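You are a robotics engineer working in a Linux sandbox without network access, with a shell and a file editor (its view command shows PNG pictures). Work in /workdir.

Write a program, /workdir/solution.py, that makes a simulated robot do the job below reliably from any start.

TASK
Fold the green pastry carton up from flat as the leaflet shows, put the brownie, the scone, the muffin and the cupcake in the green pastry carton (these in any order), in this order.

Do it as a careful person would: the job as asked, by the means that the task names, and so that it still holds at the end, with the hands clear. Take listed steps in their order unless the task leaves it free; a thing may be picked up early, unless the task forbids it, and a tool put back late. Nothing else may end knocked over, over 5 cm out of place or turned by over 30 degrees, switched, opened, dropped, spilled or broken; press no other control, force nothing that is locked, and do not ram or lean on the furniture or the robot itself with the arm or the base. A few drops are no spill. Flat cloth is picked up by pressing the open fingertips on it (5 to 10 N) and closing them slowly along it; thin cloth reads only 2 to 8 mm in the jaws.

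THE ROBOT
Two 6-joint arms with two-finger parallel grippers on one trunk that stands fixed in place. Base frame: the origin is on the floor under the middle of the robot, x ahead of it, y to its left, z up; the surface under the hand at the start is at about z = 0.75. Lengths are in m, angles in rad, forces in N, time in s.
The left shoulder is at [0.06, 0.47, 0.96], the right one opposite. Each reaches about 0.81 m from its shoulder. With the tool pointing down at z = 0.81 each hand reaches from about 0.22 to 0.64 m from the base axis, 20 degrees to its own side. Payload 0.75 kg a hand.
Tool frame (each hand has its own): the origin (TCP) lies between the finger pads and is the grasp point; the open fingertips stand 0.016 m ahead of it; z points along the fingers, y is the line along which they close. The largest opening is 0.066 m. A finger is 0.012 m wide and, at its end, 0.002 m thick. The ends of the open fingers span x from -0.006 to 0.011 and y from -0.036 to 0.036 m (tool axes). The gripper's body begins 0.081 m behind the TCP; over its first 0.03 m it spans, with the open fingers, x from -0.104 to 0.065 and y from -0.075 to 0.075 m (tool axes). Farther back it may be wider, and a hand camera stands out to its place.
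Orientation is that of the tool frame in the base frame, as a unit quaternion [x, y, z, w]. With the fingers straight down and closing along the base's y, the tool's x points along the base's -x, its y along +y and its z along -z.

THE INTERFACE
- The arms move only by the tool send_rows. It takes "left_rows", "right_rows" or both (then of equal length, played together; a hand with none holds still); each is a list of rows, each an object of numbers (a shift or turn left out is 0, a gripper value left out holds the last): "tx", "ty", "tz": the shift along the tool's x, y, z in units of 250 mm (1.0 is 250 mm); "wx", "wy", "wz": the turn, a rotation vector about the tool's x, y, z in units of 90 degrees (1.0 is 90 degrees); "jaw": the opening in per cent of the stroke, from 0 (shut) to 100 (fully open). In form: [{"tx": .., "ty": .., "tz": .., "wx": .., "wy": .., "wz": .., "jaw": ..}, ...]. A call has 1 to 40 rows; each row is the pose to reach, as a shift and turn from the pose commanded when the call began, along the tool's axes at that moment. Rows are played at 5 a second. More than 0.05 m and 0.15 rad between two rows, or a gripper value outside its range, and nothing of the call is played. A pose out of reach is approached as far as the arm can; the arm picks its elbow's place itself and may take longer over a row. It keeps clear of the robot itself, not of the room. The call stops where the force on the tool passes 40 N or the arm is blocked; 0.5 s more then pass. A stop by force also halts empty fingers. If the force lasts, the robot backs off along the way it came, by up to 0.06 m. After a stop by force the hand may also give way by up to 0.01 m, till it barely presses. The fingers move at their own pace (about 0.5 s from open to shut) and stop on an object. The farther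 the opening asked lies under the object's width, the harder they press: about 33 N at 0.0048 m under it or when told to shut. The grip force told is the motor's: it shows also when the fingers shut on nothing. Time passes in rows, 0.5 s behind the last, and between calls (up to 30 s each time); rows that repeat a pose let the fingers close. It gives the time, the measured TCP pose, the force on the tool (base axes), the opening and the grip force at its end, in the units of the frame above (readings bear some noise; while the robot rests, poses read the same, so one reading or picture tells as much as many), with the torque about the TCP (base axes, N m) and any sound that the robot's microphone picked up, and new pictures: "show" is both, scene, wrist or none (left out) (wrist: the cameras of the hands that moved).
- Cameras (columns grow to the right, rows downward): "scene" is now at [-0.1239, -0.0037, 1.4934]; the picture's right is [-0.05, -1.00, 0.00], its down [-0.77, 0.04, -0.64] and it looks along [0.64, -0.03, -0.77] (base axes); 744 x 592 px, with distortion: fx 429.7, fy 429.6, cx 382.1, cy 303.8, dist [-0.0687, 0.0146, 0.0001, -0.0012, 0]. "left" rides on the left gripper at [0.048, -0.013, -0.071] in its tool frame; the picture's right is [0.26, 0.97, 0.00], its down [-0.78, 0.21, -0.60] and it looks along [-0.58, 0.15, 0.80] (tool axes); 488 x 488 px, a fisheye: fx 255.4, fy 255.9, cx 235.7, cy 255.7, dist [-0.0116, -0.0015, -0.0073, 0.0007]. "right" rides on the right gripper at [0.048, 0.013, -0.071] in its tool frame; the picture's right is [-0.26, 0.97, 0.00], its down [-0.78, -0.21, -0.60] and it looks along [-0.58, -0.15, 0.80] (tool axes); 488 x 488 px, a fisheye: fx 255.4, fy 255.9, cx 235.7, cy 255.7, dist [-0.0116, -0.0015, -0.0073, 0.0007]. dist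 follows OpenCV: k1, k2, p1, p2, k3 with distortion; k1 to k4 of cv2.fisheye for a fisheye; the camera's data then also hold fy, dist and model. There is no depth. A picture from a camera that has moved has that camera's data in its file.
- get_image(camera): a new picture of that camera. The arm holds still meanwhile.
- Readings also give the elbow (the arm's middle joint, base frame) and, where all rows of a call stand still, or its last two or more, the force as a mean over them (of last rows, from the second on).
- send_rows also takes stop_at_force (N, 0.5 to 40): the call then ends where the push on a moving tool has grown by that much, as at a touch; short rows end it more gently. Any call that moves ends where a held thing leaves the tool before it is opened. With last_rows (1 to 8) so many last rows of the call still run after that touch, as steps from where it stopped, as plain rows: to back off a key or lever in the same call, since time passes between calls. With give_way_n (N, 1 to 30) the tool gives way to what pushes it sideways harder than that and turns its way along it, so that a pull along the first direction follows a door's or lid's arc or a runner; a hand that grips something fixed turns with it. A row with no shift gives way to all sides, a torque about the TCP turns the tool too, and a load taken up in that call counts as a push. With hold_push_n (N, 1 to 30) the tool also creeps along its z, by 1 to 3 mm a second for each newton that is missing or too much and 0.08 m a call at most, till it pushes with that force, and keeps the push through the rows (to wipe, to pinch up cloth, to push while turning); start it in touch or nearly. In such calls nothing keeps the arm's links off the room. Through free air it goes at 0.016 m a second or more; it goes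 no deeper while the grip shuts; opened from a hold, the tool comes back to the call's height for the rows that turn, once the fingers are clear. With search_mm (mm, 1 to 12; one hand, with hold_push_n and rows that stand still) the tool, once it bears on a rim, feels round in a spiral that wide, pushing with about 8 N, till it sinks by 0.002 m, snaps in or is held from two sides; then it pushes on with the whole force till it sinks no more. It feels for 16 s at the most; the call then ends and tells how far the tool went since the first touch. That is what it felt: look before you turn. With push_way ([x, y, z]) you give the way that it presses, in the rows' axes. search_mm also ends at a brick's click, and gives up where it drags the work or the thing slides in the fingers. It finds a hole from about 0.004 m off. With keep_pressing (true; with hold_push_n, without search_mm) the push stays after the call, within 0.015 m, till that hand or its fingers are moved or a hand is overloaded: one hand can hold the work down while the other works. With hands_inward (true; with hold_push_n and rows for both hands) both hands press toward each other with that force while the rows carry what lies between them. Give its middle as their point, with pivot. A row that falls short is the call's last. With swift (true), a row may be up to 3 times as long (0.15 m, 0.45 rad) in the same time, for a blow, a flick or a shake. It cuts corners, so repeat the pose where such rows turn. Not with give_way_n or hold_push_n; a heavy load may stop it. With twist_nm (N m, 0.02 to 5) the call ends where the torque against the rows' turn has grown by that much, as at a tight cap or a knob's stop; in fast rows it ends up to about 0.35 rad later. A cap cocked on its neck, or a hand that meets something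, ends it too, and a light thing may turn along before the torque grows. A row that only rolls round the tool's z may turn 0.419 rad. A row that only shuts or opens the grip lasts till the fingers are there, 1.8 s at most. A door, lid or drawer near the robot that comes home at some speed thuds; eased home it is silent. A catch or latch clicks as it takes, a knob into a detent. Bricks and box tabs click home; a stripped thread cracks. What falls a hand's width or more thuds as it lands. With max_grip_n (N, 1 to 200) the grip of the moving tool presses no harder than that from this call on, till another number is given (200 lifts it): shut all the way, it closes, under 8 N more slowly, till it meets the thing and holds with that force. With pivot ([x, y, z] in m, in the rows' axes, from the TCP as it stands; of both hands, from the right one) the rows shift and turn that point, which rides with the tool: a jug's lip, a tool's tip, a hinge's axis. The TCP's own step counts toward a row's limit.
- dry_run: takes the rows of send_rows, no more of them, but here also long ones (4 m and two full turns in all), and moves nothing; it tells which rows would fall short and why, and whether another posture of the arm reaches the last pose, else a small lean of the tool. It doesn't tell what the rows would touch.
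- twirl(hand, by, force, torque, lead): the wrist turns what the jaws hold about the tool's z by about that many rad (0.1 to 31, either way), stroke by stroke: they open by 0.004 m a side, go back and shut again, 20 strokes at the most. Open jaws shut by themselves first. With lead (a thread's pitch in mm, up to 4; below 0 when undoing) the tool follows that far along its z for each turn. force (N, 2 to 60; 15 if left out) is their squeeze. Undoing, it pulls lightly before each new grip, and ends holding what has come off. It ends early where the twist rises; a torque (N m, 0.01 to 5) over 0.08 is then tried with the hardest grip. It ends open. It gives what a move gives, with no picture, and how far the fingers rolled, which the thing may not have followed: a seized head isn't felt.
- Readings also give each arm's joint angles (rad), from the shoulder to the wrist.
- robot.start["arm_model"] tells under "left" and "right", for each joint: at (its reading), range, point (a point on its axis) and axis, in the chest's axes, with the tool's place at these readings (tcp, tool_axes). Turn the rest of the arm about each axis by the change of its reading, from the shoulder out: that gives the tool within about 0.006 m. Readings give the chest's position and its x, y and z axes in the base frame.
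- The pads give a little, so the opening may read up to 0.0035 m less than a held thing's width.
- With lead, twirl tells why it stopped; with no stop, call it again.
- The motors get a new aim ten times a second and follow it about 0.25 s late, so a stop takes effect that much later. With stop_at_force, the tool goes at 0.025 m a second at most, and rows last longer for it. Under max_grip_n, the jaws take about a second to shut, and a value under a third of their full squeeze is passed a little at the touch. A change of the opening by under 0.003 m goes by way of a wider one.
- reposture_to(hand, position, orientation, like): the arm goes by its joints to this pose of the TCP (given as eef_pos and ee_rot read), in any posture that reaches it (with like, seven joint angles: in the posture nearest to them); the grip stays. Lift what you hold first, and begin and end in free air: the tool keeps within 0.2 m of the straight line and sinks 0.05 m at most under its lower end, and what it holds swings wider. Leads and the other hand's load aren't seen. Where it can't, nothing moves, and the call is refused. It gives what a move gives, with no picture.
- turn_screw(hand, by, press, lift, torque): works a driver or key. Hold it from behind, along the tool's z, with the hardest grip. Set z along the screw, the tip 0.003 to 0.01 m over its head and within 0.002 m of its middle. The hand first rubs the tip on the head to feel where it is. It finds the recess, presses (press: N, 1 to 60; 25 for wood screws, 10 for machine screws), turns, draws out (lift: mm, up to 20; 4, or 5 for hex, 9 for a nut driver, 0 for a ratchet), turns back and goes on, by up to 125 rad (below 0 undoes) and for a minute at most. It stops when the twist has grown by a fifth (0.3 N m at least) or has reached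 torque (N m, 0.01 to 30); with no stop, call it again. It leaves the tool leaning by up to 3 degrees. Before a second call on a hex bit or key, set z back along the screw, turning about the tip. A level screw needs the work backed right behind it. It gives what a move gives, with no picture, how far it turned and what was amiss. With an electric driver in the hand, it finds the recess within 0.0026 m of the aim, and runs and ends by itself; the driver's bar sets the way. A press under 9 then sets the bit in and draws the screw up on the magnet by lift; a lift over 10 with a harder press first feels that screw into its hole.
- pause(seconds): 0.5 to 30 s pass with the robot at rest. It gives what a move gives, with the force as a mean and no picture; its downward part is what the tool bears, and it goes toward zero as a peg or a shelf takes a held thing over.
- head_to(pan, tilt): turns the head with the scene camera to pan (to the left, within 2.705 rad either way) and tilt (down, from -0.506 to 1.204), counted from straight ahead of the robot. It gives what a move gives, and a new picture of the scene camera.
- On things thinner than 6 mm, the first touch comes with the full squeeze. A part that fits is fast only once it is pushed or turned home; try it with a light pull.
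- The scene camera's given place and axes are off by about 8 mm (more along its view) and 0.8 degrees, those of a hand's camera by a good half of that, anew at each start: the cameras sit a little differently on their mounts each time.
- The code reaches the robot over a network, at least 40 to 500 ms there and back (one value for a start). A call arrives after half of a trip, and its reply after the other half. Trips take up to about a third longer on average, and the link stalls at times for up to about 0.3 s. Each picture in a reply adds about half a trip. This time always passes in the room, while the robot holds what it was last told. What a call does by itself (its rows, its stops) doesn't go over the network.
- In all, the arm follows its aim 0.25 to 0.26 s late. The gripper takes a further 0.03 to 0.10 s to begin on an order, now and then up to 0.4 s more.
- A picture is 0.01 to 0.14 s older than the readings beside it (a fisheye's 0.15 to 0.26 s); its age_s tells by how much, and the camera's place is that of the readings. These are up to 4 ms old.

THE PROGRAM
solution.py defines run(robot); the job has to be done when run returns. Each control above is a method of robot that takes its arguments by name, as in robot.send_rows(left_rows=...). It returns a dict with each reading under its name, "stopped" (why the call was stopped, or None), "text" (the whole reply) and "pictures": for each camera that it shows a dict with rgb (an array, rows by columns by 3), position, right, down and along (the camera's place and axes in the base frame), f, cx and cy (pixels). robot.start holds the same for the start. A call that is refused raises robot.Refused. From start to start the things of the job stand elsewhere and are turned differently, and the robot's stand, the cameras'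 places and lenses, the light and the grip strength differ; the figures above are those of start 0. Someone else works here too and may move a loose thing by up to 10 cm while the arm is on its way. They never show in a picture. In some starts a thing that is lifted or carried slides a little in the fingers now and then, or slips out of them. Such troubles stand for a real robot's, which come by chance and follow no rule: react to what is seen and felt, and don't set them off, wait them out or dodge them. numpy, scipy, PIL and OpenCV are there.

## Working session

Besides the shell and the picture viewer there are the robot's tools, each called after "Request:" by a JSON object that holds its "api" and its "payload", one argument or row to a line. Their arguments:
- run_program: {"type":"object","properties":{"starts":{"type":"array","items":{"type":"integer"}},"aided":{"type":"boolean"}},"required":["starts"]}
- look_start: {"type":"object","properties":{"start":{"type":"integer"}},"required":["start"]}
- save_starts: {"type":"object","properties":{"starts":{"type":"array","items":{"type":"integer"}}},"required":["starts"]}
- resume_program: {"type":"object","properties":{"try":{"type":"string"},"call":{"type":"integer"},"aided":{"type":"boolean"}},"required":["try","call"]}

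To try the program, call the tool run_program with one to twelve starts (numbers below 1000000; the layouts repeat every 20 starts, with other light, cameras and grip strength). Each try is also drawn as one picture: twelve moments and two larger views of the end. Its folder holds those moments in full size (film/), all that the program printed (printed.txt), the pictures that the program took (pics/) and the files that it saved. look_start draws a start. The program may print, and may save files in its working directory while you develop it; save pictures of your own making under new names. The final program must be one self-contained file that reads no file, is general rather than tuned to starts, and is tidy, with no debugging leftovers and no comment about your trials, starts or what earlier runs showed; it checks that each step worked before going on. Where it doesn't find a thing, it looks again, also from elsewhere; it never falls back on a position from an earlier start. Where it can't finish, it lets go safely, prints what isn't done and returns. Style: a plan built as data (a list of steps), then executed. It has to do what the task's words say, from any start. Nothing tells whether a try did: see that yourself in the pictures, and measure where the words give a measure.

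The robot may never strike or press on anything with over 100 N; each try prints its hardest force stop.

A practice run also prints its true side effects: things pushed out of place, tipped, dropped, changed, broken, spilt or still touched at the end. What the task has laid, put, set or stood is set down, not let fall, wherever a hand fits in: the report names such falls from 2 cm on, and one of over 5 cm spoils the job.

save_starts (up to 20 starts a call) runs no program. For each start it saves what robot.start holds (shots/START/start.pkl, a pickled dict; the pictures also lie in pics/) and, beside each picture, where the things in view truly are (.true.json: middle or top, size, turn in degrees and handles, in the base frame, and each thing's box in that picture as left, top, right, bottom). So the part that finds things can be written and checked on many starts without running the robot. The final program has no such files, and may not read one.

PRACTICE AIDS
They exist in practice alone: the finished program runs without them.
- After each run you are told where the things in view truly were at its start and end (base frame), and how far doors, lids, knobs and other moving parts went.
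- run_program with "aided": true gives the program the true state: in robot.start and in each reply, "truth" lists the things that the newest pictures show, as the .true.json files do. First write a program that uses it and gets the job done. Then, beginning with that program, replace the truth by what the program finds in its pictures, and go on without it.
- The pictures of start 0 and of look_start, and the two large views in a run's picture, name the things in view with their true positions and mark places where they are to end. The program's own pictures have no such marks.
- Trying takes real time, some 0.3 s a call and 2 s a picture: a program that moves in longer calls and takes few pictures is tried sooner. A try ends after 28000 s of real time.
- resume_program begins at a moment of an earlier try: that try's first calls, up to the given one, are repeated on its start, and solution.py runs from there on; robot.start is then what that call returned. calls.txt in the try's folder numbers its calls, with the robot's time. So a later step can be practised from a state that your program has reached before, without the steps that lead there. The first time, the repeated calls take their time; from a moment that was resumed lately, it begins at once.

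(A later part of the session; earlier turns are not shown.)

View /workdir/v/a.png

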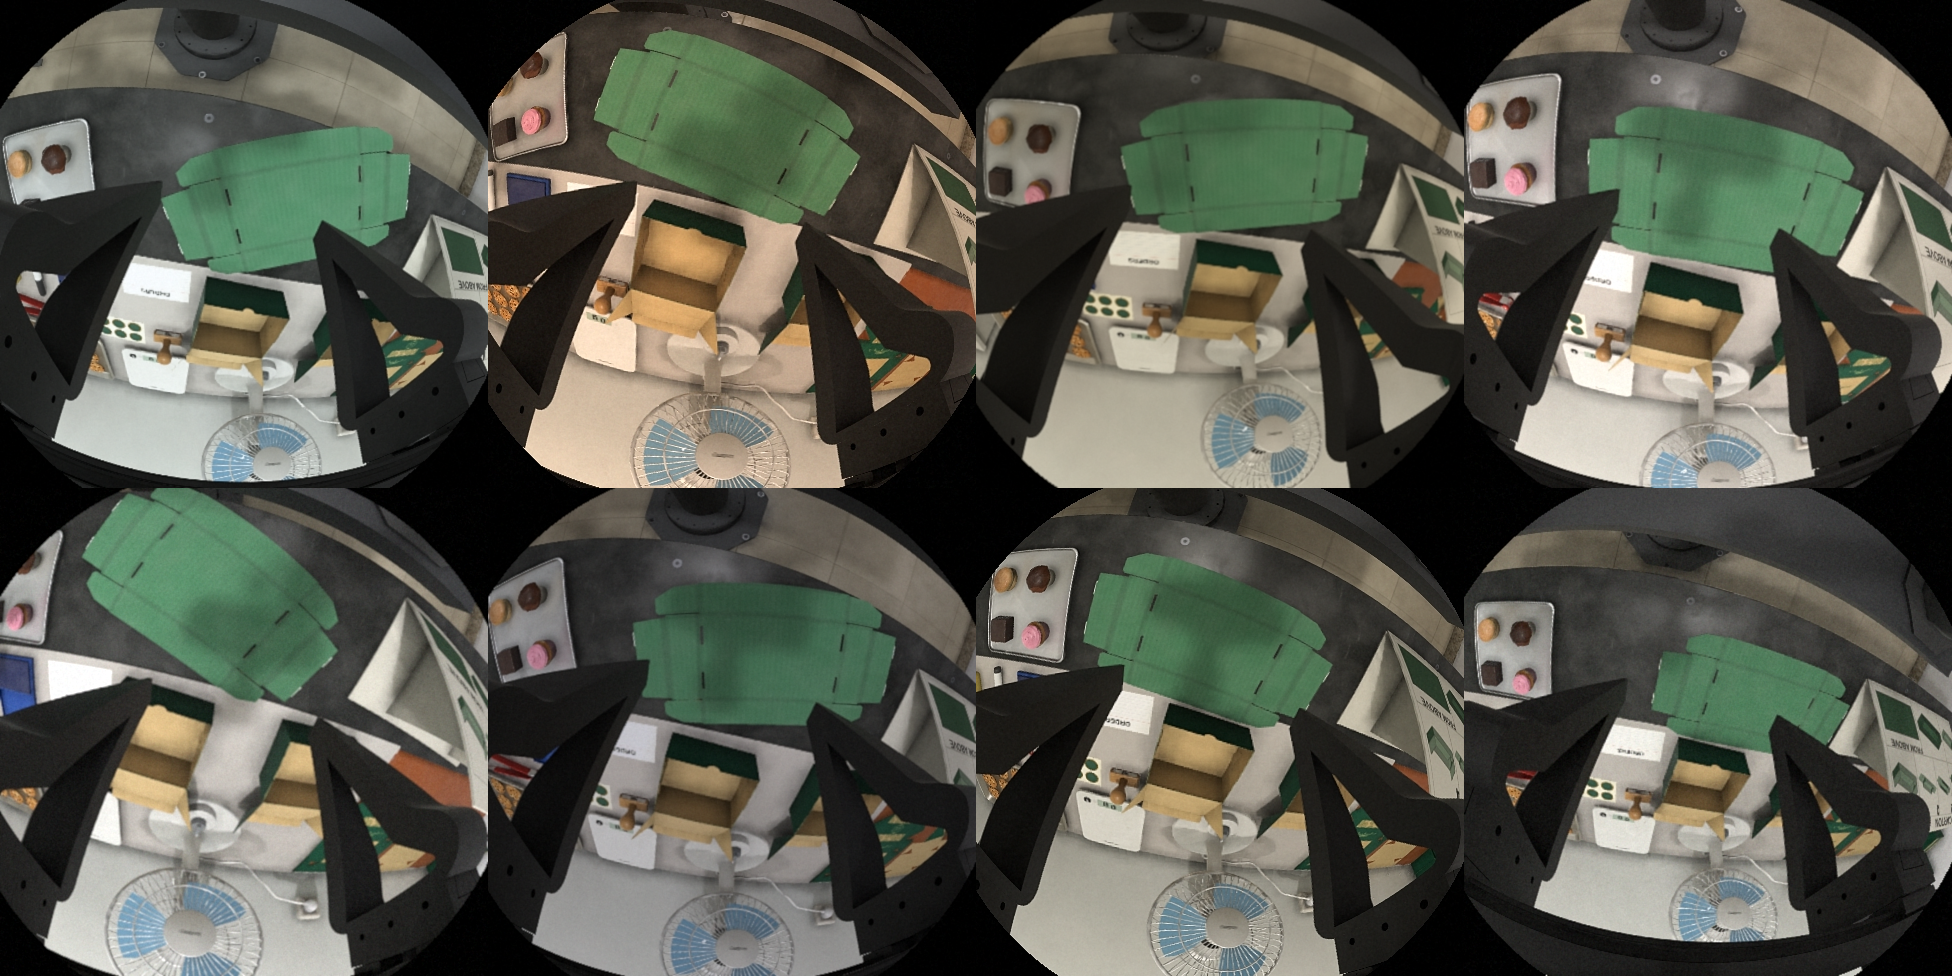

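```bash
cd /workdir; cat > geo.py <<'EOF'
import numpy as np, cv2
from scipy.spatial.transform import Rotation as Rot
def cam_R(c): return np.array([c['right'],c['down'],c['along']],float)
def project(c,P):
    P=np.atleast_2d(np.asarray(P,float)); q=(P-np.asarray(c['position']))@cam_R(c).T
    d=np.asarray(c['dist'])
    if c['model']=='fisheye':
        r=np.hypot(q[:,0],q[:,1])+1e-12; th=np.arctan2(r,q[:,2])
        td=th*(1+d[0]*th**2+d[1]*th**4+d[2]*th**6+d[3]*th**8)
        x,y=q[:,0]/r*td,q[:,1]/r*td
    else:
        a,b=q[:,0]/q[:,2],q[:,1]/q[:,2]; r2=a*a+b*b
        k=1+d[0]*r2+d[1]*r2**2+d[4]*r2**3
        x=a*k+2*d[2]*a*b+d[3]*(r2+2*a*a); y=b*k+d[2]*(r2+2*b*b)+2*d[3]*a*b
    return np.stack([c['f']*x+c['cx'],c['fy']*y+c['cy']],1)
def rays(c,uv):
    uv=np.atleast_2d(np.asarray(uv,float)); x=(uv[:,0]-c['cx'])/c['f']; y=(uv[:,1]-c['cy'])/c['fy']; d=np.asarray(c['dist'])
    if c['model']=='fisheye':
        td=np.hypot(x,y)+1e-12; th=td.copy()
        for _ in range(12): th=td/(1+d[0]*th**2+d[1]*th**4+d[2]*th**6+d[3]*th**8)
        q=np.stack([x/td*np.sin(th),y/td*np.sin(th),np.cos(th)],1)
    else:
        a,b=x.copy(),y.copy()
        for _ in range(12):
            r2=a*a+b*b; k=1+d[0]*r2+d[1]*r2**2+d[4]*r2**3
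            a,b=(x-2*d[2]*a*b-d[3]*(r2+2*a*a))/k,(y-d[2]*(r2+2*b*b)-2*d[3]*a*b)/k
        q=np.stack([a,b,np.ones_like(a)],1); q/=np.linalg.norm(q,axis=1)[:,None]
    return q@cam_R(c)
def on_plane(c,uv,z):
    r=rays(c,uv); p=np.asarray(c['position']); return p+r*((z-p[2])/r[:,2])[:,None]
def ortho(c,img,x0,x1,y0,y1,z=0.752,res=0.001):
    xs=np.arange(x1,x0,-res); ys=np.arange(y1,y0,-res)
    X,Y=np.meshgrid(xs,ys,indexing='ij')
    uv=project(c,np.stack([X.ravel(),Y.ravel(),np.full(X.size,z)],1)).astype(np.float32)
    return cv2.remap(img,uv[:,0].reshape(X.shape),uv[:,1].reshape(X.shape),cv2.INTER_CUBIC)
EOF
python3 -c "
import pickle,cv2,numpy as np
from geo import *
o=[]
for i in [8,19,9]:
    s=pickle.load(open(f'shots/{i}/start.pkl','rb')); c=s['pictures']['scene']
    o.append(ortho(c,c['rgb'][...,::-1].copy(),0.15,0.75,-0.45,0.95,res=0.0013))
cv2.imwrite('v/a.png',np.vstack(o))
s=pickle.load(open(f'shots/8/start.pkl','rb')); c=s['pictures']['scene']
print(on_plane(c,[[150,415],[0,430]],0.75))
"
```

```text
[[0.33522682 0.43215025 0.75      ]
 [0.321948   0.7411779  0.75      ]]
```

View /workdir/v/a.png

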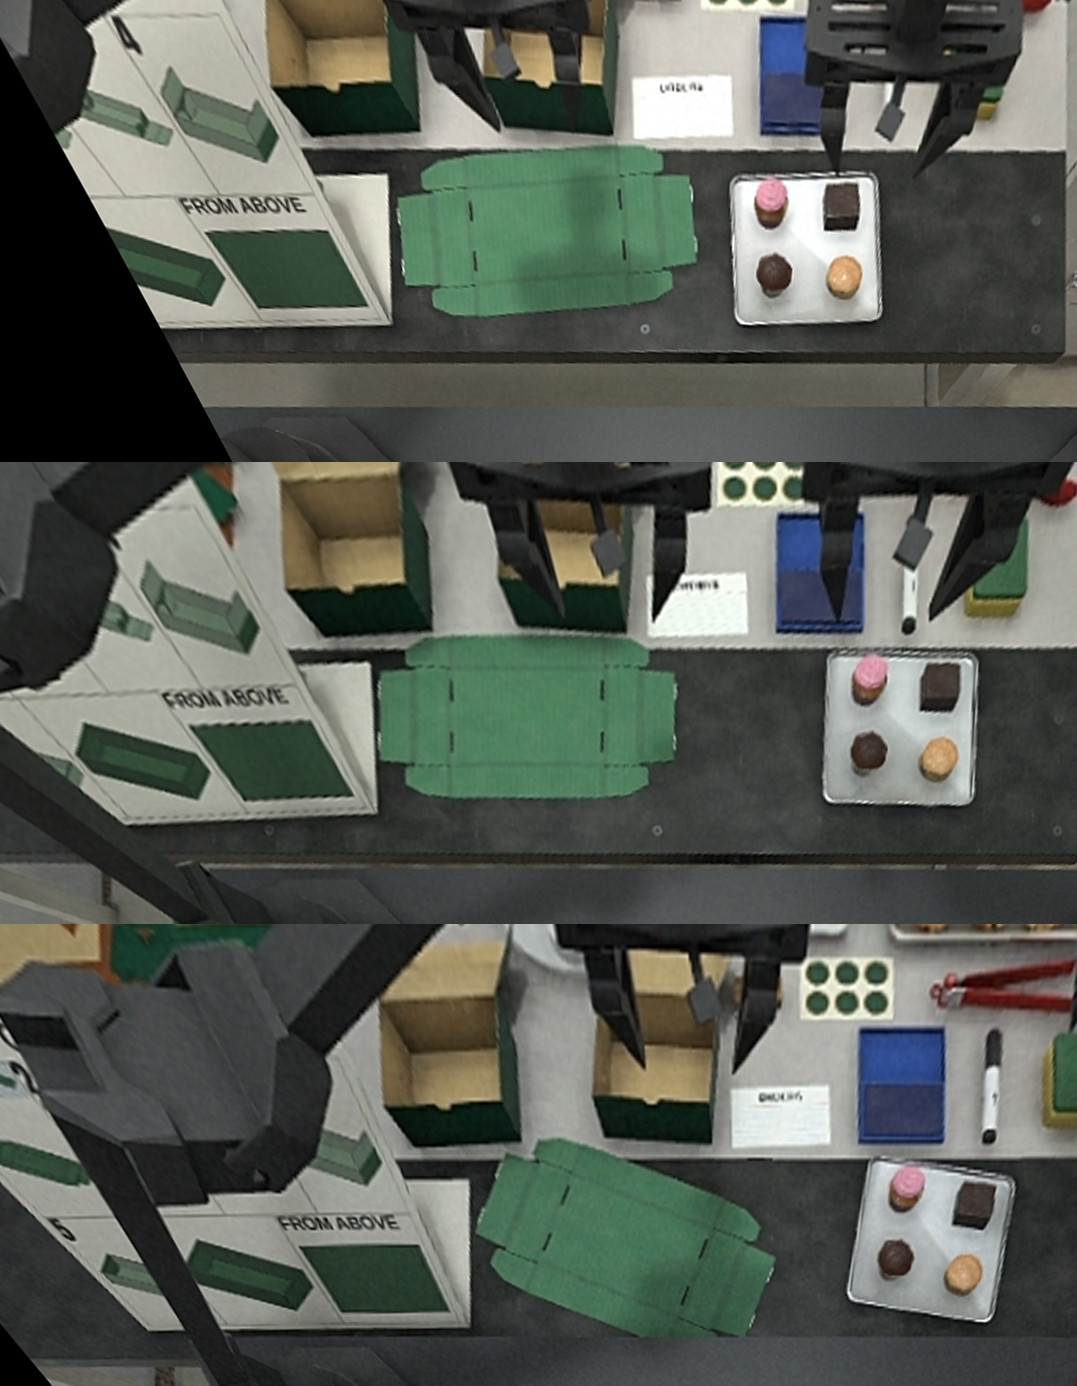

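```bash
cd /workdir; cat > lib0.py <<'EOF'
import json, math, time
def rotv(v): return Rot.from_rotvec(v).as_matrix()
def Rz(a): return rotv([0,0,a])
def Ry(a): return rotv([0,a,0])
def Rx(a): return rotv([a,0,0])
DOWN=np.diag([-1.,1.,-1.])
D=math.pi/180
class Rig:
    def __init__(s,robot):
        s.robot=robot; s.last=robot.start; s.cmd={}
        for h in ('left','right'): s.cmd[h]=s.pose(h)
    def pose(s,h):
        return np.array(s.last[h+'_eef_pos'],float),Rot.from_quat(s.last[h+'_ee_rot']).as_matrix()
    def row(s,h,p,R,jaw=None):
        p0,R0=s.cmd[h]; t=R0.T@(p-p0)/0.25; w=Rot.from_matrix(R0.T@R).as_rotvec()/(math.pi/2)
        r=dict(tx=t[0],ty=t[1],tz=t[2],wx=w[0],wy=w[1],wz=w[2])
        if jaw is not None: r['jaw']=jaw
        return {k:float(v) for k,v in r.items()}
    def line(s,a,b,step=0.04,turn=0.13,n=None):
        w=Rot.from_matrix(a[1].T@b[1]).as_rotvec()
        n=n or max(1,int(math.ceil(max(np.linalg.norm(b[0]-a[0])/step,np.linalg.norm(w)/turn))))
        return [(a[0]+(b[0]-a[0])*k/n,a[1]@rotv(w*k/n)) for k in range(1,n+1)]
    def play(s,paths,jaw={},**kw):
        n=max(len(p) for p in paths.values())
        paths={h:p+[p[-1]]*(n-len(p)) for h,p in paths.items()}
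        for i in range(0,n,40):
            k=dict(kw)
            if i+40<n: k.pop('show',None)
            rows={h+'_rows':[s.row(h,q[0],q[1],q[2] if len(q)>2 else jaw.get(h)) for q in p[i:i+40]] for h,p in paths.items()}
            s.last=s.robot.send_rows(**rows,**k)
            if s.last['stopped']:
                print('STOP',s.last['stopped'])
                for h in paths: s.cmd[h]=s.pose(h)
                break
            for h,p in paths.items(): s.cmd[h]=p[i:i+40][-1][:2]
        return s.last
    def go(s,h,p,R=None,jaw=None,step=0.04,turn=0.13,hold=0,**kw):
        R=s.cmd[h][1] if R is None else R
        path=s.line(s.cmd[h],(np.array(p,float),R),step,turn)
        return s.play({h:path+[path[-1]]*hold},{h:jaw},**kw)
    def say(s,h,tag=''):
        p,R=s.pose(h); pc,Rc=s.cmd[h]
        print(f"{tag} t={s.last['time_s']:.1f} {h} pos {np.round(p,4)} err mm {np.round((p-pc)*1e3,1)} rot deg {np.round(Rot.from_matrix(R@Rc.T).as_rotvec()/D,1)} F {s.last[h+'_contact_force']} w {s.last[h+'_width']} g {s.last[h+'_gripper_force']}")
def things(r):
    t=r.get('truth') or []
    if isinstance(t,dict): t=t.get('things',t)
    return {x['name'].replace('green pastry ',''):x for x in t}
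EOF
cat > e1.py <<'EOF'
def run(robot):
    g=Rig(robot)
    print(robot.start.keys()); print(robot.start.get('truth'))
    g.go('left',[0.30,0.05,1.05],DOWN); g.say('left'); print(g.last['text']); print(g.last.keys())
    r=robot.head_to(pan=0.85,tilt=0.75); print(r['text'])
    r=robot.dry_run(left_rows=[dict(tx=0.1)]); print(r)
    g.go('left',[0.30,0.25,1.0],DOWN,show='both'); g.say('left')
    g.go('left',[0.38,0.25,0.90],DOWN,show='both'); g.say('left')
    g.go('left',[0.38,0.25,0.82],DOWN,show='both'); g.say('left')
    g.go('left',[0.38,0.25,0.82],DOWN,jaw=0,hold=3,show='both'); g.say('left')
    g.go('left',[0.38,0.25,0.74],DOWN,step=0.005,stop_at_force=5,show='both'); g.say('left'); print(g.last['text'])
    g.go('left',g.cmd['left'][0],hold=3); g.say('left')
    g.go('left',[0.38,0.25,0.9],DOWN,jaw=100); g.say('left')
    g.go('left',[0.25,0.0,1.0],DOWN); g.say('left')
    g.go('right',[0.25,-0.3,1.0],DOWN); g.say('right')
    r=robot.head_to(pan=0.85,tilt=0.75)
EOF
cat geo.py lib0.py e1.py > solution.py
```

```text
(no output)
```

Request:
{"api": "run_program", "payload": {
  "starts": [19],
  "aided": true
}}

```text
start 19: the program ran to its end; ended at 22 s after 13 calls; force stops 0; side effects: none; picture: runs/002_start19/film.png
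truly, at the start (base frame, m): green pastry carton middle [0.409, 0.267, 0.751], turned -90.0 degrees; brownie middle [0.432, -0.253, 0.767], turned -91.0 degrees; green pastry carton inside top [0.413, 0.267, 0.752], turned -90.0 degrees; scone middle [0.342, -0.251, 0.77], turned -81.0 degrees; muffin middle [0.344, -0.161, 0.776], turned -76.0 degrees; cupcake middle [0.434, -0.163, 0.78], turned -86.0 degrees; green pastry carton right front ear middle [0.328, 0.142, 0.751], turned to 0.0 degrees (shut 90.0, open 0.0); green pastry carton right inner wall middle [0.408, 0.099, 0.751], turned to 0.0 degrees (shut 90.0, open 0.0); green pastry carton right wall top middle [0.408, 0.122, 0.751], turned to 0.0 degrees (shut 90.0, open 0.0); green pastry carton right outer wall middle [0.408, 0.145, 0.751], turned to 0.0 degrees (shut 90.0, open 0.0); green pastry carton front wall middle [0.326, 0.267, 0.751], turned to 0.0 degrees (shut 90.0, open 0.0); steel platter middle [0.388, -0.207, 0.755], turned -91.0 degrees; green pastry carton right back ear middle [0.489, 0.142, 0.751], turned to 0.0 degrees (shut 90.0, open 0.0); green pastry carton back wall middle [0.491, 0.267, 0.751], turned to 0.0 degrees (shut 90.0, open 0.0); order card middle [0.55, 0.05, 0.75], turned -88.0 degrees; ink pad middle [0.549, -0.105, 0.757], turned -90.0 degrees
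truly, at the end (base frame, m): green pastry carton middle [0.408, 0.26, 0.751], turned -90.0 degrees; brownie middle [0.432, -0.253, 0.767], turned -91.0 degrees; green pastry carton inside top [0.412, 0.26, 0.752], turned -90.0 degrees; scone middle [0.342, -0.251, 0.77], turned -81.0 degrees; muffin middle [0.344, -0.161, 0.776], turned -76.0 degrees; cupcake middle [0.434, -0.163, 0.78], turned -86.0 degrees; green pastry carton right front ear middle [0.327, 0.135, 0.751], turned to 0.0 degrees (shut 90.0, open 0.0); green pastry carton right inner wall middle [0.408, 0.092, 0.751], turned to -0.0 degrees (shut 90.0, open 0.0); steel platter middle [0.388, -0.207, 0.755], turned -91.0 degrees; green pastry carton right wall top middle [0.408, 0.115, 0.751], turned to -0.0 degrees (shut 90.0, open 0.0); green pastry carton right outer wall middle [0.408, 0.138, 0.751], turned to 0.1 degrees (shut 90.0, open 0.0); green pastry carton front wall middle [0.326, 0.26, 0.751], turned to 0.1 degrees (shut 90.0, open 0.0); green pastry carton right back ear middle [0.488, 0.135, 0.751], turned to 0.0 degrees (shut 90.0, open 0.0); order card middle [0.55, 0.05, 0.75], turned -88.0 degrees; ink pad middle [0.549, -0.105, 0.757], turned -90.0 degrees; sponge middle [0.58, -0.32, 0.766]
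truly, parts that move: green pastry carton right front ear turns from 90 (shut) to 0 (open) degrees: 0 at the start, 0 to 0 on the way, 0 at the end; green pastry carton right inner wall turns from 90 (shut) to 0 (open) degrees: 0 at the start, 0 to 0 on the way, -0 at the end; green pastry carton right wall top turns from 90 (shut) to 0 (open) degrees: 0 at the start, 0 to 0 on the way, -0 at the end; green pastry carton right outer wall turns from 90 (shut) to 0 (open) degrees: 0 at the start, 0 to 0.1 on the way, 0.1 at the end; green pastry carton front wall turns from 90 (shut) to 0 (open) degrees: 0 at the start, 0 to 0.1 on the way, 0.1 at the end; green pastry carton right back ear turns from 90 (shut) to 0 (open) degrees: 0 at the start, 0 to 0 on the way, 0 at the end; green pastry carton back wall turns from 90 (shut) to 0 (open) degrees: 0 at the start, 0 to 0 on the way, -0 at the end; green pastry carton left front ear turns from 90 (shut) to 0 (open) degrees: 0 at the start, 0 to 0 on the way, 0 at the end
 'moves': 'turns', 'axis': [0.0, -1.0, 0.0], 'pivot': [0.47, 0.267, 0.751], 'now': 0.0, 'shut_open': [90.0, 0.0]}, {'name': 'ink pad', 'centre': [0.549, -0.105, 0.757], 'size': [0.11, 0.072, 0.014], 'yaw': -90.0, 'tilt': 0, 'foot_top_z': [0.75, 0.764]}], 'pictures': {}}
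 t=4.7 left pos [0.3003 0.2469 1.0008] err mm [ 0.3 -3.1  0.8] rot deg [-0.1  0.3  0.1] F [5.3, -6.5, 1.4] w 0.0659 g 0.0
 t=6.3 left pos [0.3746 0.2492 0.9005] err mm [-5.4 -0.8  0.5] rot deg [-0.3  0.3  0. ] F [-7.1, 4.2, 0.9] w 0.0659 g 0.1
 t=7.7 left pos [0.3798 0.2459 0.8243] err mm [-0.2 -4.1  4.3] rot deg [-0.8 -0.3 -0.1] F [0.6, -1.8, 2.7] w 0.0659 g 0.1
 t=9.7 left pos [0.3796 0.2457 0.823 ] err mm [-0.4 -4.3  3. ] rot deg [-0.8 -0.3 -0.1] F [-0.2, 0.6, 3.7] w 0.0 g 26.0
STOP stopped in row 13 (left hand): the force on the tool changed by as much as was asked; the commanded pose now lies on the row's line, as far along as the tool got
 t=13.2 left pos [0.3821 0.2438 0.7685] err mm [0. 0. 0.] rot deg [0. 0. 0.] F [-1.8, 1.0, -0.2] w 0.0 g 25.8
time_s: 13.2
left_eef_pos: [0.3821, 0.2438, 0.7685]
left_ee_rot: [0.001, 1.0, -0.008, 0.003]
left_contact_force: [-1.8, 1.0, -0.2]
left_moment: [-0.01, -0.15, 0.03]
left_width: 0.0
left_gripper_force: 25.8
left_joint angles: [0.607, 0.496, 0.0, 1.936, 0.014, 0.698, 0.593]
left_elbow: [0.22, 0.3589, 1.196]
right_eef_pos: [0.2687, -0.1076, 1.0742]
right_ee_rot: [-0.003, 1.0, -0.01, -0.005]
right_contact_force: [-0.1, 0.3, -0.1]
right_moment: [0.03, -0.04, 0.0]
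right_width: 0.0659
right_gripper_force: 0.1
right_joint angles: [1.049, 0.225, 0.0, 1.23, 0.0, 1.709, 1.044]
right_elbow: [0.1219, -0.3619, 1.239]
left joints allow a turn about the tool's z of: [3.665, -2.443]
chest position: [-0.0002, 0.0002, 0.96]
chest axes: [[1.0, 0.0, 0.0], [0.0, 1.0, 0.0], [0.0, 0.0, 1.0]]
head pan, tilt: [0.852, 0.752]
stopped in row 13 (left hand): the force on the tool changed by as much as was asked; the commanded pose now lies on the row's line, as far along as the tool got
 t=14.9 left pos [0.3819 0.244  0.7686] err mm [-0.2  0.2  0.1] rot deg [0.1 0.  0.1] F [-0.8, -0.4, 0.1] w 0.0 g 26.1
 t=16.4 left pos [0.3762 0.2513 0.8923] err mm [-3.8  1.3 -7.7] rot deg [ 0.3  0.8 -0.1] F [0.9, -0.1, -4.7] w 0.0655 g 0.0
 t=18.6 left pos [0.2665 0.019  0.9893] err mm [ 16.5  19.  -10.7] rot deg [ 1.6 -0.2  1.4] F [-5.6, 21.5, -5.9] w 0.0655 g 0.0
 t=20.5 right pos [ 0.251  -0.2993  1.0007] err mm [1.  0.7 0.7] rot deg [ 0.2 -0.2 -0.1] F [5.4, 5.9, 1.7] w 0.0659 g 0.2
```

```bash
cd /workdir; ls runs/002_start19 runs/002_start19/pics; cat runs/002_start19/calls.txt | cut -c1-250; cut -c1-400 runs/002_start19/printed.txt | head -70 | grep -v "^right_\|^left_"
```

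```text
runs/002_start19:
calls.txt
film
film.png
pics
printed.txt
solution.py

runs/002_start19/pics:
000_left.json
000_left.png
000_right.json
000_right.png
000_scene.json
000_scene.png
002_scene.json
002_scene.png
004_left.json
004_left.png
004_scene.json
004_scene.png
005_left.json
005_left.png
005_scene.json
005_scene.png
006_left.json
006_left.png
006_scene.json
006_scene.png
007_left.json
007_left.png
007_scene.json
007_scene.png
008_left.json
008_left.png
008_scene.json
008_scene.png
014_scene.json
014_scene.png
1 1.0 s send_rows
2 2.6 s head_to
3 2.9 s dry_run
4 4.7 s send_rows
5 6.3 s send_rows
6 7.7 s send_rows
7 9.7 s send_rows
8 13.2 s send_rows
9 14.9 s send_rows
10 16.4 s send_rows
11 18.6 s send_rows
12 20.5 s send_rows
13 21.6 s head_to
dict_keys(['stopped', 'text', 'time_s', 'left_eef_pos', 'left_ee_rot', 'left_contact_force', 'left_moment', 'left_width', 'left_gripper_force', 'left_joint angles', 'left_elbow', 'right_eef_pos', 'right_ee_rot', 'right_contact_force', 'right_moment', 'right_width', 'right_gripper_force', 'right_joint angles', 'right_elbow', 'chest position', 'chest axes', 'head pan, tilt', 'truth', 'pictures', 'ar
[{'name': 'green pastry carton', 'centre': [0.409, 0.267, 0.751], 'size': [0.201, 0.122, 0.002], 'yaw': -90.0, 'tilt': 0, 'foot_top_z': [0.75, 0.752]}, {'name': 'brownie', 'centre': [0.432, -0.253, 0.767], 'size': [0.044, 0.044, 0.026], 'yaw': -91.0, 'tilt': 0, 'foot_top_z': [0.754, 0.78]}, {'name': 'green pastry carton inside', 'top': [0.413, 0.267, 0.752], 'size': [0.162, 0.096], 'yaw': -90.0}, 
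 t=1.0 left pos [0.2999 0.0529 1.051 ] err mm [-0.1  2.9  1. ] rot deg [ 0.1  0.1 -0.1] F [-6.2, 11.3, -5.2] w 0.0659 g 0.0
time_s: 1.0
left joints allow a turn about the tool's z of: [4.014, -1.92]
chest position: [-0.0002, 0.0002, 0.96]
chest axes: [[1.0, 0.0, 0.0], [0.0, 1.0, 0.0], [0.0, 0.0, 1.0]]
head pan, tilt: [0.243, 0.911]
dict_keys(['stopped', 'text', 'time_s', 'left_eef_pos', 'left_ee_rot', 'left_contact_force', 'left_moment', 'left_width', 'left_gripper_force', 'left_joint angles', 'left_elbow', 'right_eef_pos', 'right_ee_rot', 'right_contact_force', 'right_moment', 'right_width', 'right_gripper_force', 'right_joint angles', 'right_elbow', "left joints allow a turn about the tool's z of", 'chest position', 'chest
time_s: 2.6
chest position: [-0.0002, 0.0002, 0.96]
chest axes: [[1.0, 0.0, 0.0], [0.0, 1.0, 0.0], [0.0, 0.0, 1.0]]
head pan, tilt: [0.85, 0.752]
{'stopped': None, 'text': 'every row is in reach', 'every row is in reach': '', 'truth': [{'name': 'green pastry carton', 'centre': [0.409, 0.267, 0.751], 'size': [0.201, 0.122, 0.002], 'yaw': -90.0, 'tilt': 0, 'foot_top_z': [0.75, 0.752]}, {'name': 'brownie', 'centre': [0.432, -0.253, 0.767], 'size': [0.044, 0.044, 0.026], 'yaw': -91.0, 'tilt': 0, 'foot_top_z': [0.754, 0.78]}, {'name': 'green pas
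 t=4.7 left pos [0.3003 0.2469 1.0008] err mm [ 0.3 -3.1  0.8] rot deg [-0.1  0.3  0.1] F [5.3, -6.5, 1.4] w 0.0659 g 0.0
 t=6.3 left pos [0.3746 0.2492 0.9005] err mm [-5.4 -0.8  0.5] rot deg [-0.3  0.3  0. ] F [-7.1, 4.2, 0.9] w 0.0659 g 0.1
 t=7.7 left pos [0.3798 0.2459 0.8243] err mm [-0.2 -4.1  4.3] rot deg [-0.8 -0.3 -0.1] F [0.6, -1.8, 2.7] w 0.0659 g 0.1
 t=9.7 left pos [0.3796 0.2457 0.823 ] err mm [-0.4 -4.3  3. ] rot deg [-0.8 -0.3 -0.1] F [-0.2, 0.6, 3.7] w 0.0 g 26.0
STOP stopped in row 13 (left hand): the force on the tool changed by as much as was asked; the commanded pose now lies on the row's line, as far along as the tool got
 t=13.2 left pos [0.3821 0.2438 0.7685] err mm [0. 0. 0.] rot deg [0. 0. 0.] F [-1.8, 1.0, -0.2] w 0.0 g 25.8
time_s: 13.2
left joints allow a turn about the tool's z of: [3.665, -2.443]
```

View /workdir/runs/002_start19/film.png

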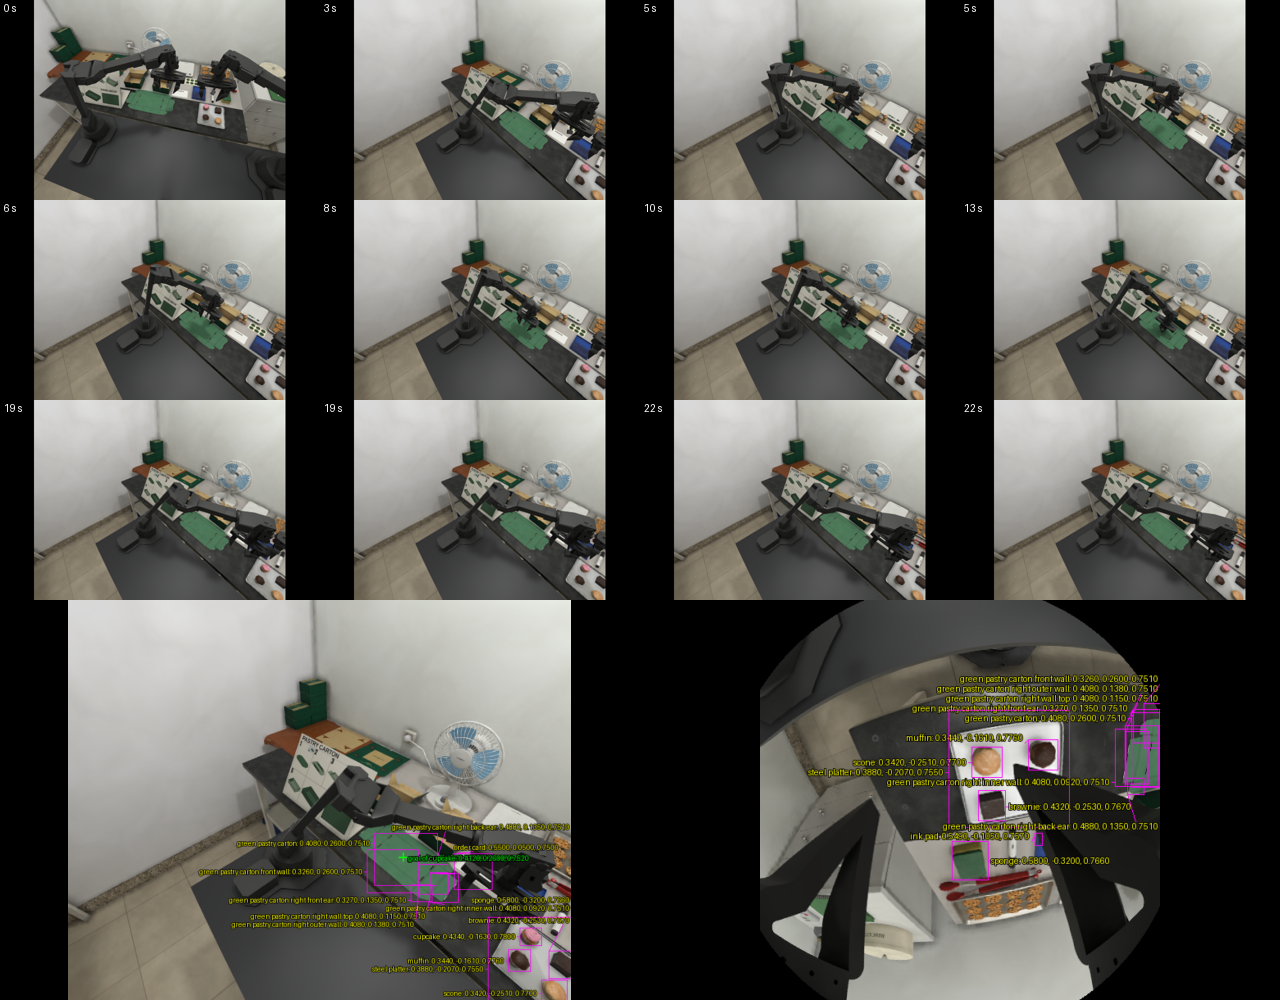

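```bash
cd /workdir; python3 -c "
import cv2,numpy as np
a=cv2.imread('runs/002_start19/pics/002_scene.png')[190:370,320:500]
b=cv2.imread('runs/002_start19/pics/004_scene.png')[190:370,320:500]
c=cv2.imread('runs/002_start19/pics/007_left.png')
d=cv2.imread('runs/002_start19/pics/005_left.png')
cv2.imwrite('v/a.png',np.vstack([np.hstack([cv2.resize(x,(720,720),interpolation=cv2.INTER_CUBIC) for x in (a,b)]),np.hstack([cv2.resize(x,(720,720),interpolation=cv2.INTER_CUBIC) for x in (c,d)])]))
"
```

```text
(no output)
```

View /workdir/v/a.png

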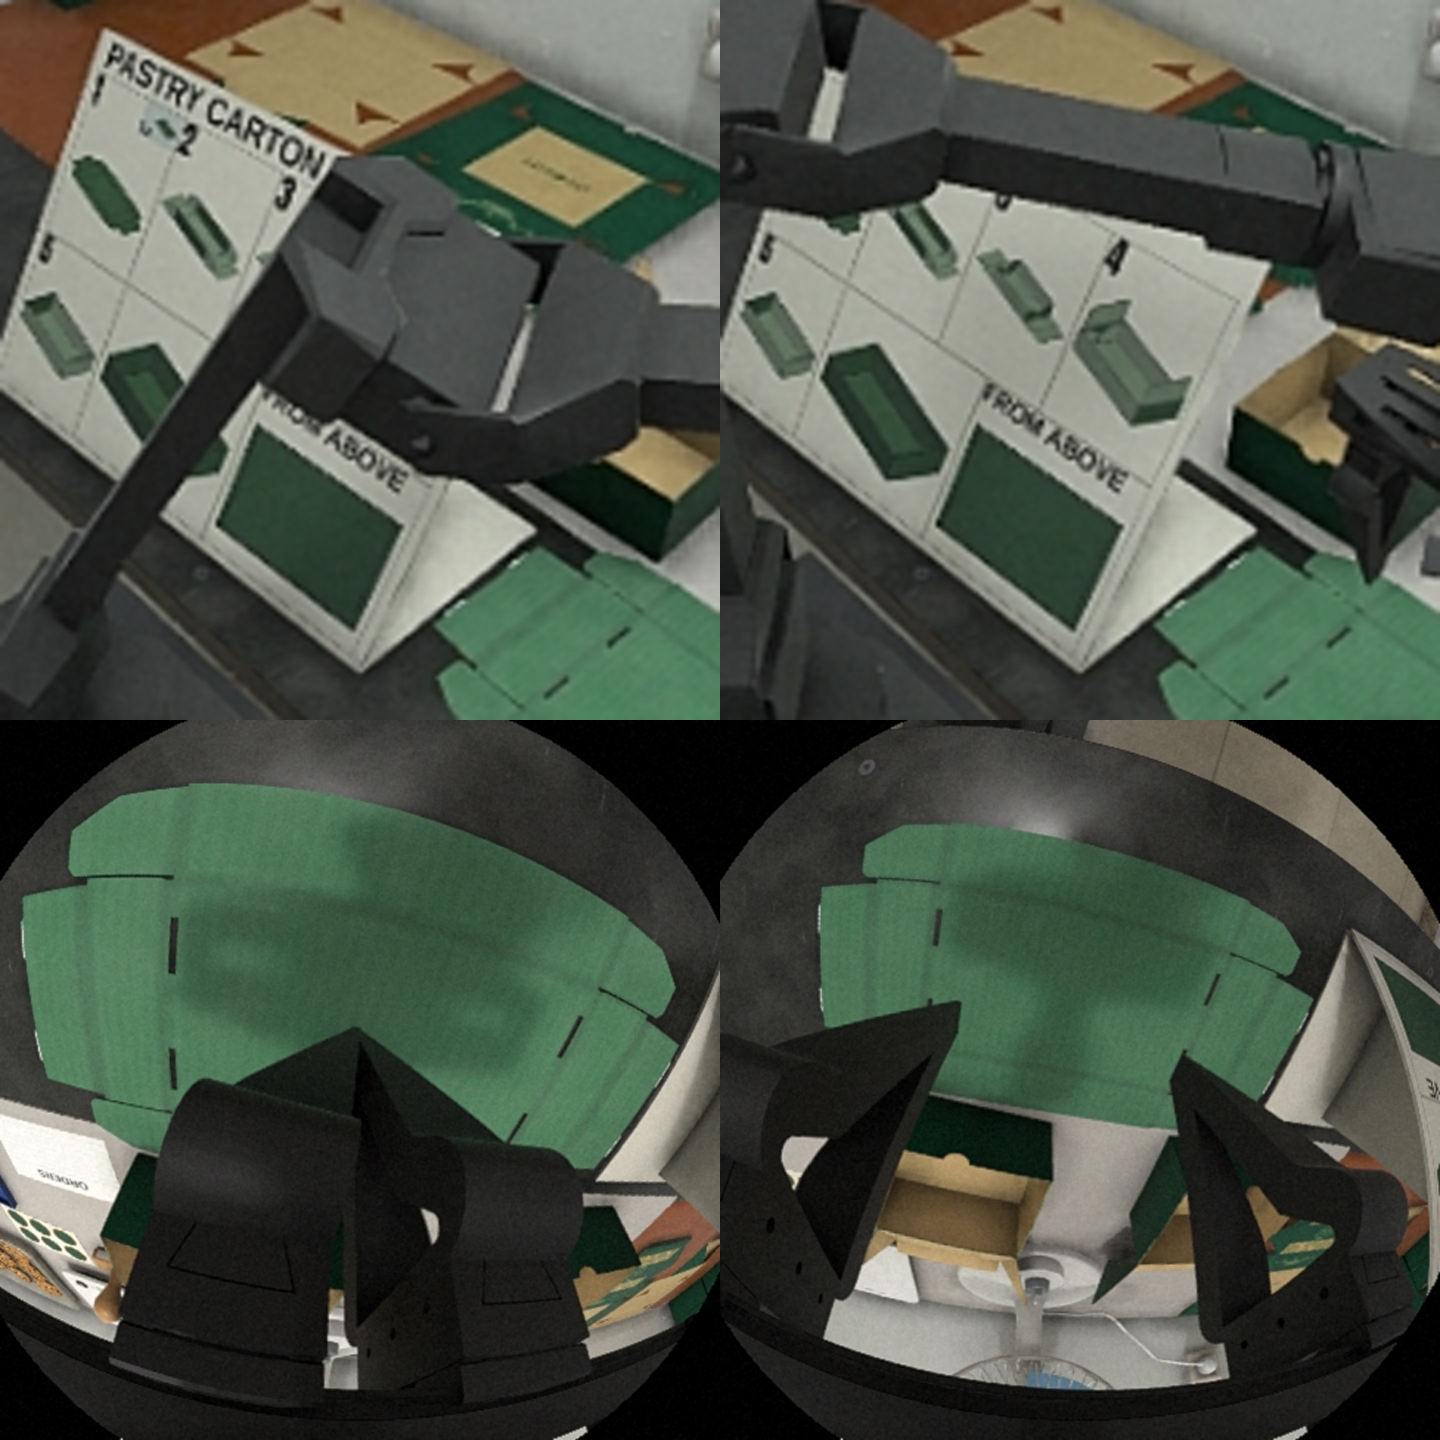

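```bash
cd /workdir; cat > e1.py <<'EOF'
def run(robot):
    g=Rig(robot)
    g.go('right',[0.35,-0.35,1.05],DOWN)
    g.go('left',[0.30,0.3,1.10],DOWN)
    g.go('left',[0.27,0.60,1.10],DOWN,show='wrist'); g.say('left')
    g.go('left',[0.29,0.70,1.04],Ry(-25*D)@DOWN,show='wrist'); g.say('left')
    g.go('left',[0.33,0.72,1.0],Ry(-35*D)@DOWN,show='wrist'); g.say('left')
    g.go('left',[0.33,0.60,0.98],Ry(-35*D)@DOWN,show='wrist'); g.say('left')
    g.go('left',[0.27,0.60,1.10],DOWN)
    g.go('left',[0.0,0.80,1.10],Rz(80*D)@DOWN)
    r=robot.head_to(pan=0.85,tilt=0.65)
EOF
cat geo.py lib0.py e1.py > solution.py
```

```text
(no output)
```

Request:
{"api": "run_program", "payload": {
  "starts": [8]
}}

```text
start 8: the program ran to its end; ended at 17 s after 9 calls; force stops 0; side effects: none; picture: runs/003_start8/film.png
truly, at the start (base frame, m): green pastry carton middle [0.44, 0.225, 0.751], turned -85.0 degrees; brownie middle [0.459, -0.153, 0.767], turned -88.0 degrees; green pastry carton inside top [0.444, 0.225, 0.752], turned -85.0 degrees; scone middle [0.369, -0.155, 0.77], turned -78.0 degrees; muffin middle [0.366, -0.065, 0.776], turned -73.0 degrees; cupcake middle [0.456, -0.063, 0.78], turned -83.0 degrees; green pastry carton front wall middle [0.358, 0.218, 0.751], turned to 0.0 degrees (shut 90.0, open 0.0); green pastry carton right front ear middle [0.37, 0.094, 0.751], turned to 0.0 degrees (shut 90.0, open 0.0); green pastry carton right outer wall middle [0.45, 0.103, 0.751], turned to 0.0 degrees (shut 90.0, open 0.0); green pastry carton right wall top middle [0.452, 0.08, 0.751], turned to 0.0 degrees (shut 90.0, open 0.0); green pastry carton right inner wall middle [0.453, 0.057, 0.751], turned to 0.0 degrees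 (shut 90.0, open 0.0); steel platter middle [0.413, -0.109, 0.755], turned -88.0 degrees; green pastry carton back wall middle [0.522, 0.231, 0.751], turned to 0.0 degrees (shut 90.0, open 0.0); green pastry carton right back ear middle [0.53, 0.107, 0.751], turned to 0.0 degrees (shut 90.0, open 0.0); green pastry carton left front ear middle [0.35, 0.343, 0.751], turned to 0.0 degrees (shut 90.0, open 0.0); green pastry carton left outer wall middle [0.431, 0.346, 0.751], turned to 0.0 degrees (shut 90.0, open 0.0)
truly, at the end (base frame, m): green pastry carton middle [0.44, 0.225, 0.751], turned -85.0 degrees; brownie middle [0.459, -0.153, 0.767], turned -88.0 degrees; green pastry carton inside top [0.444, 0.225, 0.752], turned -85.0 degrees; scone middle [0.369, -0.155, 0.77], turned -78.0 degrees; muffin middle [0.366, -0.065, 0.776], turned -73.0 degrees; cupcake middle [0.456, -0.063, 0.78], turned -83.0 degrees; steel platter middle [0.413, -0.109, 0.755], turned -88.0 degrees; sponge middle [0.63, -0.32, 0.766]; marker pen middle [0.63, -0.22, 0.759], turned -2.0 degrees
truly, parts that move: green pastry carton front wall turns from 90 (shut) to 0 (open) degrees: 0 at the start, 0 to 0 on the way, 0 at the end; green pastry carton right front ear turns from 90 (shut) to 0 (open) degrees: 0 at the start, 0 to 0 on the way, 0 at the end; green pastry carton right outer wall turns from 90 (shut) to 0 (open) degrees: 0 at the start, 0 to 0 on the way, 0 at the end; green pastry carton right wall top turns from 90 (shut) to 0 (open) degrees: 0 at the start, 0 to 0 on the way, 0 at the end; green pastry carton right inner wall turns from 90 (shut) to 0 (open) degrees: 0 at the start, 0 to 0 on the way, 0 at the end; green pastry carton back wall turns from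 90 (shut) to 0 (open) degrees: 0 at the start, 0 to 0 on the way, 0 at the end; green pastry carton right back ear turns from 90 (shut) to 0 (open) degrees: 0 at the start, 0 to 0 on the way, 0 at the end; green pastry carton left front ear turns from 90 (shut) to 0 (open) degrees: 0 at the start, 0 to 0 on the way, 0 at the end
 t=5.9 left pos [0.2662 0.599  1.0935] err mm [-3.8 -1.  -6.5] rot deg [-1.3  0.3  0.1] F [-4.7, -3.9, -5.7] w 0.066 g 0.0
 t=7.5 left pos [0.2885 0.6988 1.0371] err mm [-1.5 -1.2 -2.9] rot deg [-1.  -0.2 -0.1] F [0.4, 0.5, 3.3] w 0.066 g 0.2
 t=8.8 left pos [0.3294 0.7177 0.9966] err mm [-0.6 -2.3 -3.4] rot deg [-1.4 -0.2 -0.4] F [1.3, 0.7, 4.0] w 0.066 g 0.0
 t=10.5 left pos [0.3309 0.6    0.9759] err mm [ 0.9  0.  -4.1] rot deg [-1.4 -0.3 -0.2] F [4.2, 5.2, 1.9] w 0.066 g 0.0
```

```bash
cd /workdir; cat > mont.py <<'EOF'
import sys,cv2,numpy as np,glob
# usage: mont.py cols scale files...
cols=int(sys.argv[1]); sc=float(sys.argv[2]); fs=sys.argv[3:]
ims=[]
for f in fs:
    crop=None
    if '@' in f: f,c=f.split('@'); crop=[int(x) for x in c.split(',')]
    im=cv2.imread(f)
    if crop: im=im[crop[1]:crop[3],crop[0]:crop[2]]
    im=cv2.resize(im,None,fx=sc,fy=sc,interpolation=cv2.INTER_CUBIC if sc>1 else cv2.INTER_AREA)
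    cv2.putText(im,f.split('/')[-1][:-4],(4,14),0,0.5,(0,255,255),1); ims.append(im)
H=max(i.shape[0] for i in ims); W=max(i.shape[1] for i in ims)
rows=(len(ims)+cols-1)//cols
o=np.zeros((rows*H,cols*W,3),np.uint8)
for k,i in enumerate(ims): o[k//cols*H:k//cols*H+i.shape[0],k%cols*W:k%cols*W+i.shape[1]]=i
cv2.imwrite('/workdir/v/a.png',o)
EOF
ls runs/003_start8/pics; python3 mont.py 2 1.5 runs/003_start8/pics/00[4-6]_left.png runs/003_start8/pics/009_scene.png@200,100,688,588
```

```text
000_left.json
000_left.png
000_right.json
000_right.png
000_scene.json
000_scene.png
003_left.json
003_left.png
005_left.json
005_left.png
006_left.json
006_left.png
007_left.json
007_left.png
011_scene.json
011_scene.png[ WARN:0@0.038] global loadsave.cpp:275 findDecoder imread_('runs/003_start8/pics/009_scene.png'): can't open/read file: check file path/integrity
Traceback (most recent call last):
  File "/workdir/mont.py", line 9, in <module>
    if crop: im=im[crop[1]:crop[3],crop[0]:crop[2]]
                ~~^^^^^^^^^^^^^^^^^^^^^^^^^^^^^^^^^
TypeError: 'NoneType' object is not subscriptable
```

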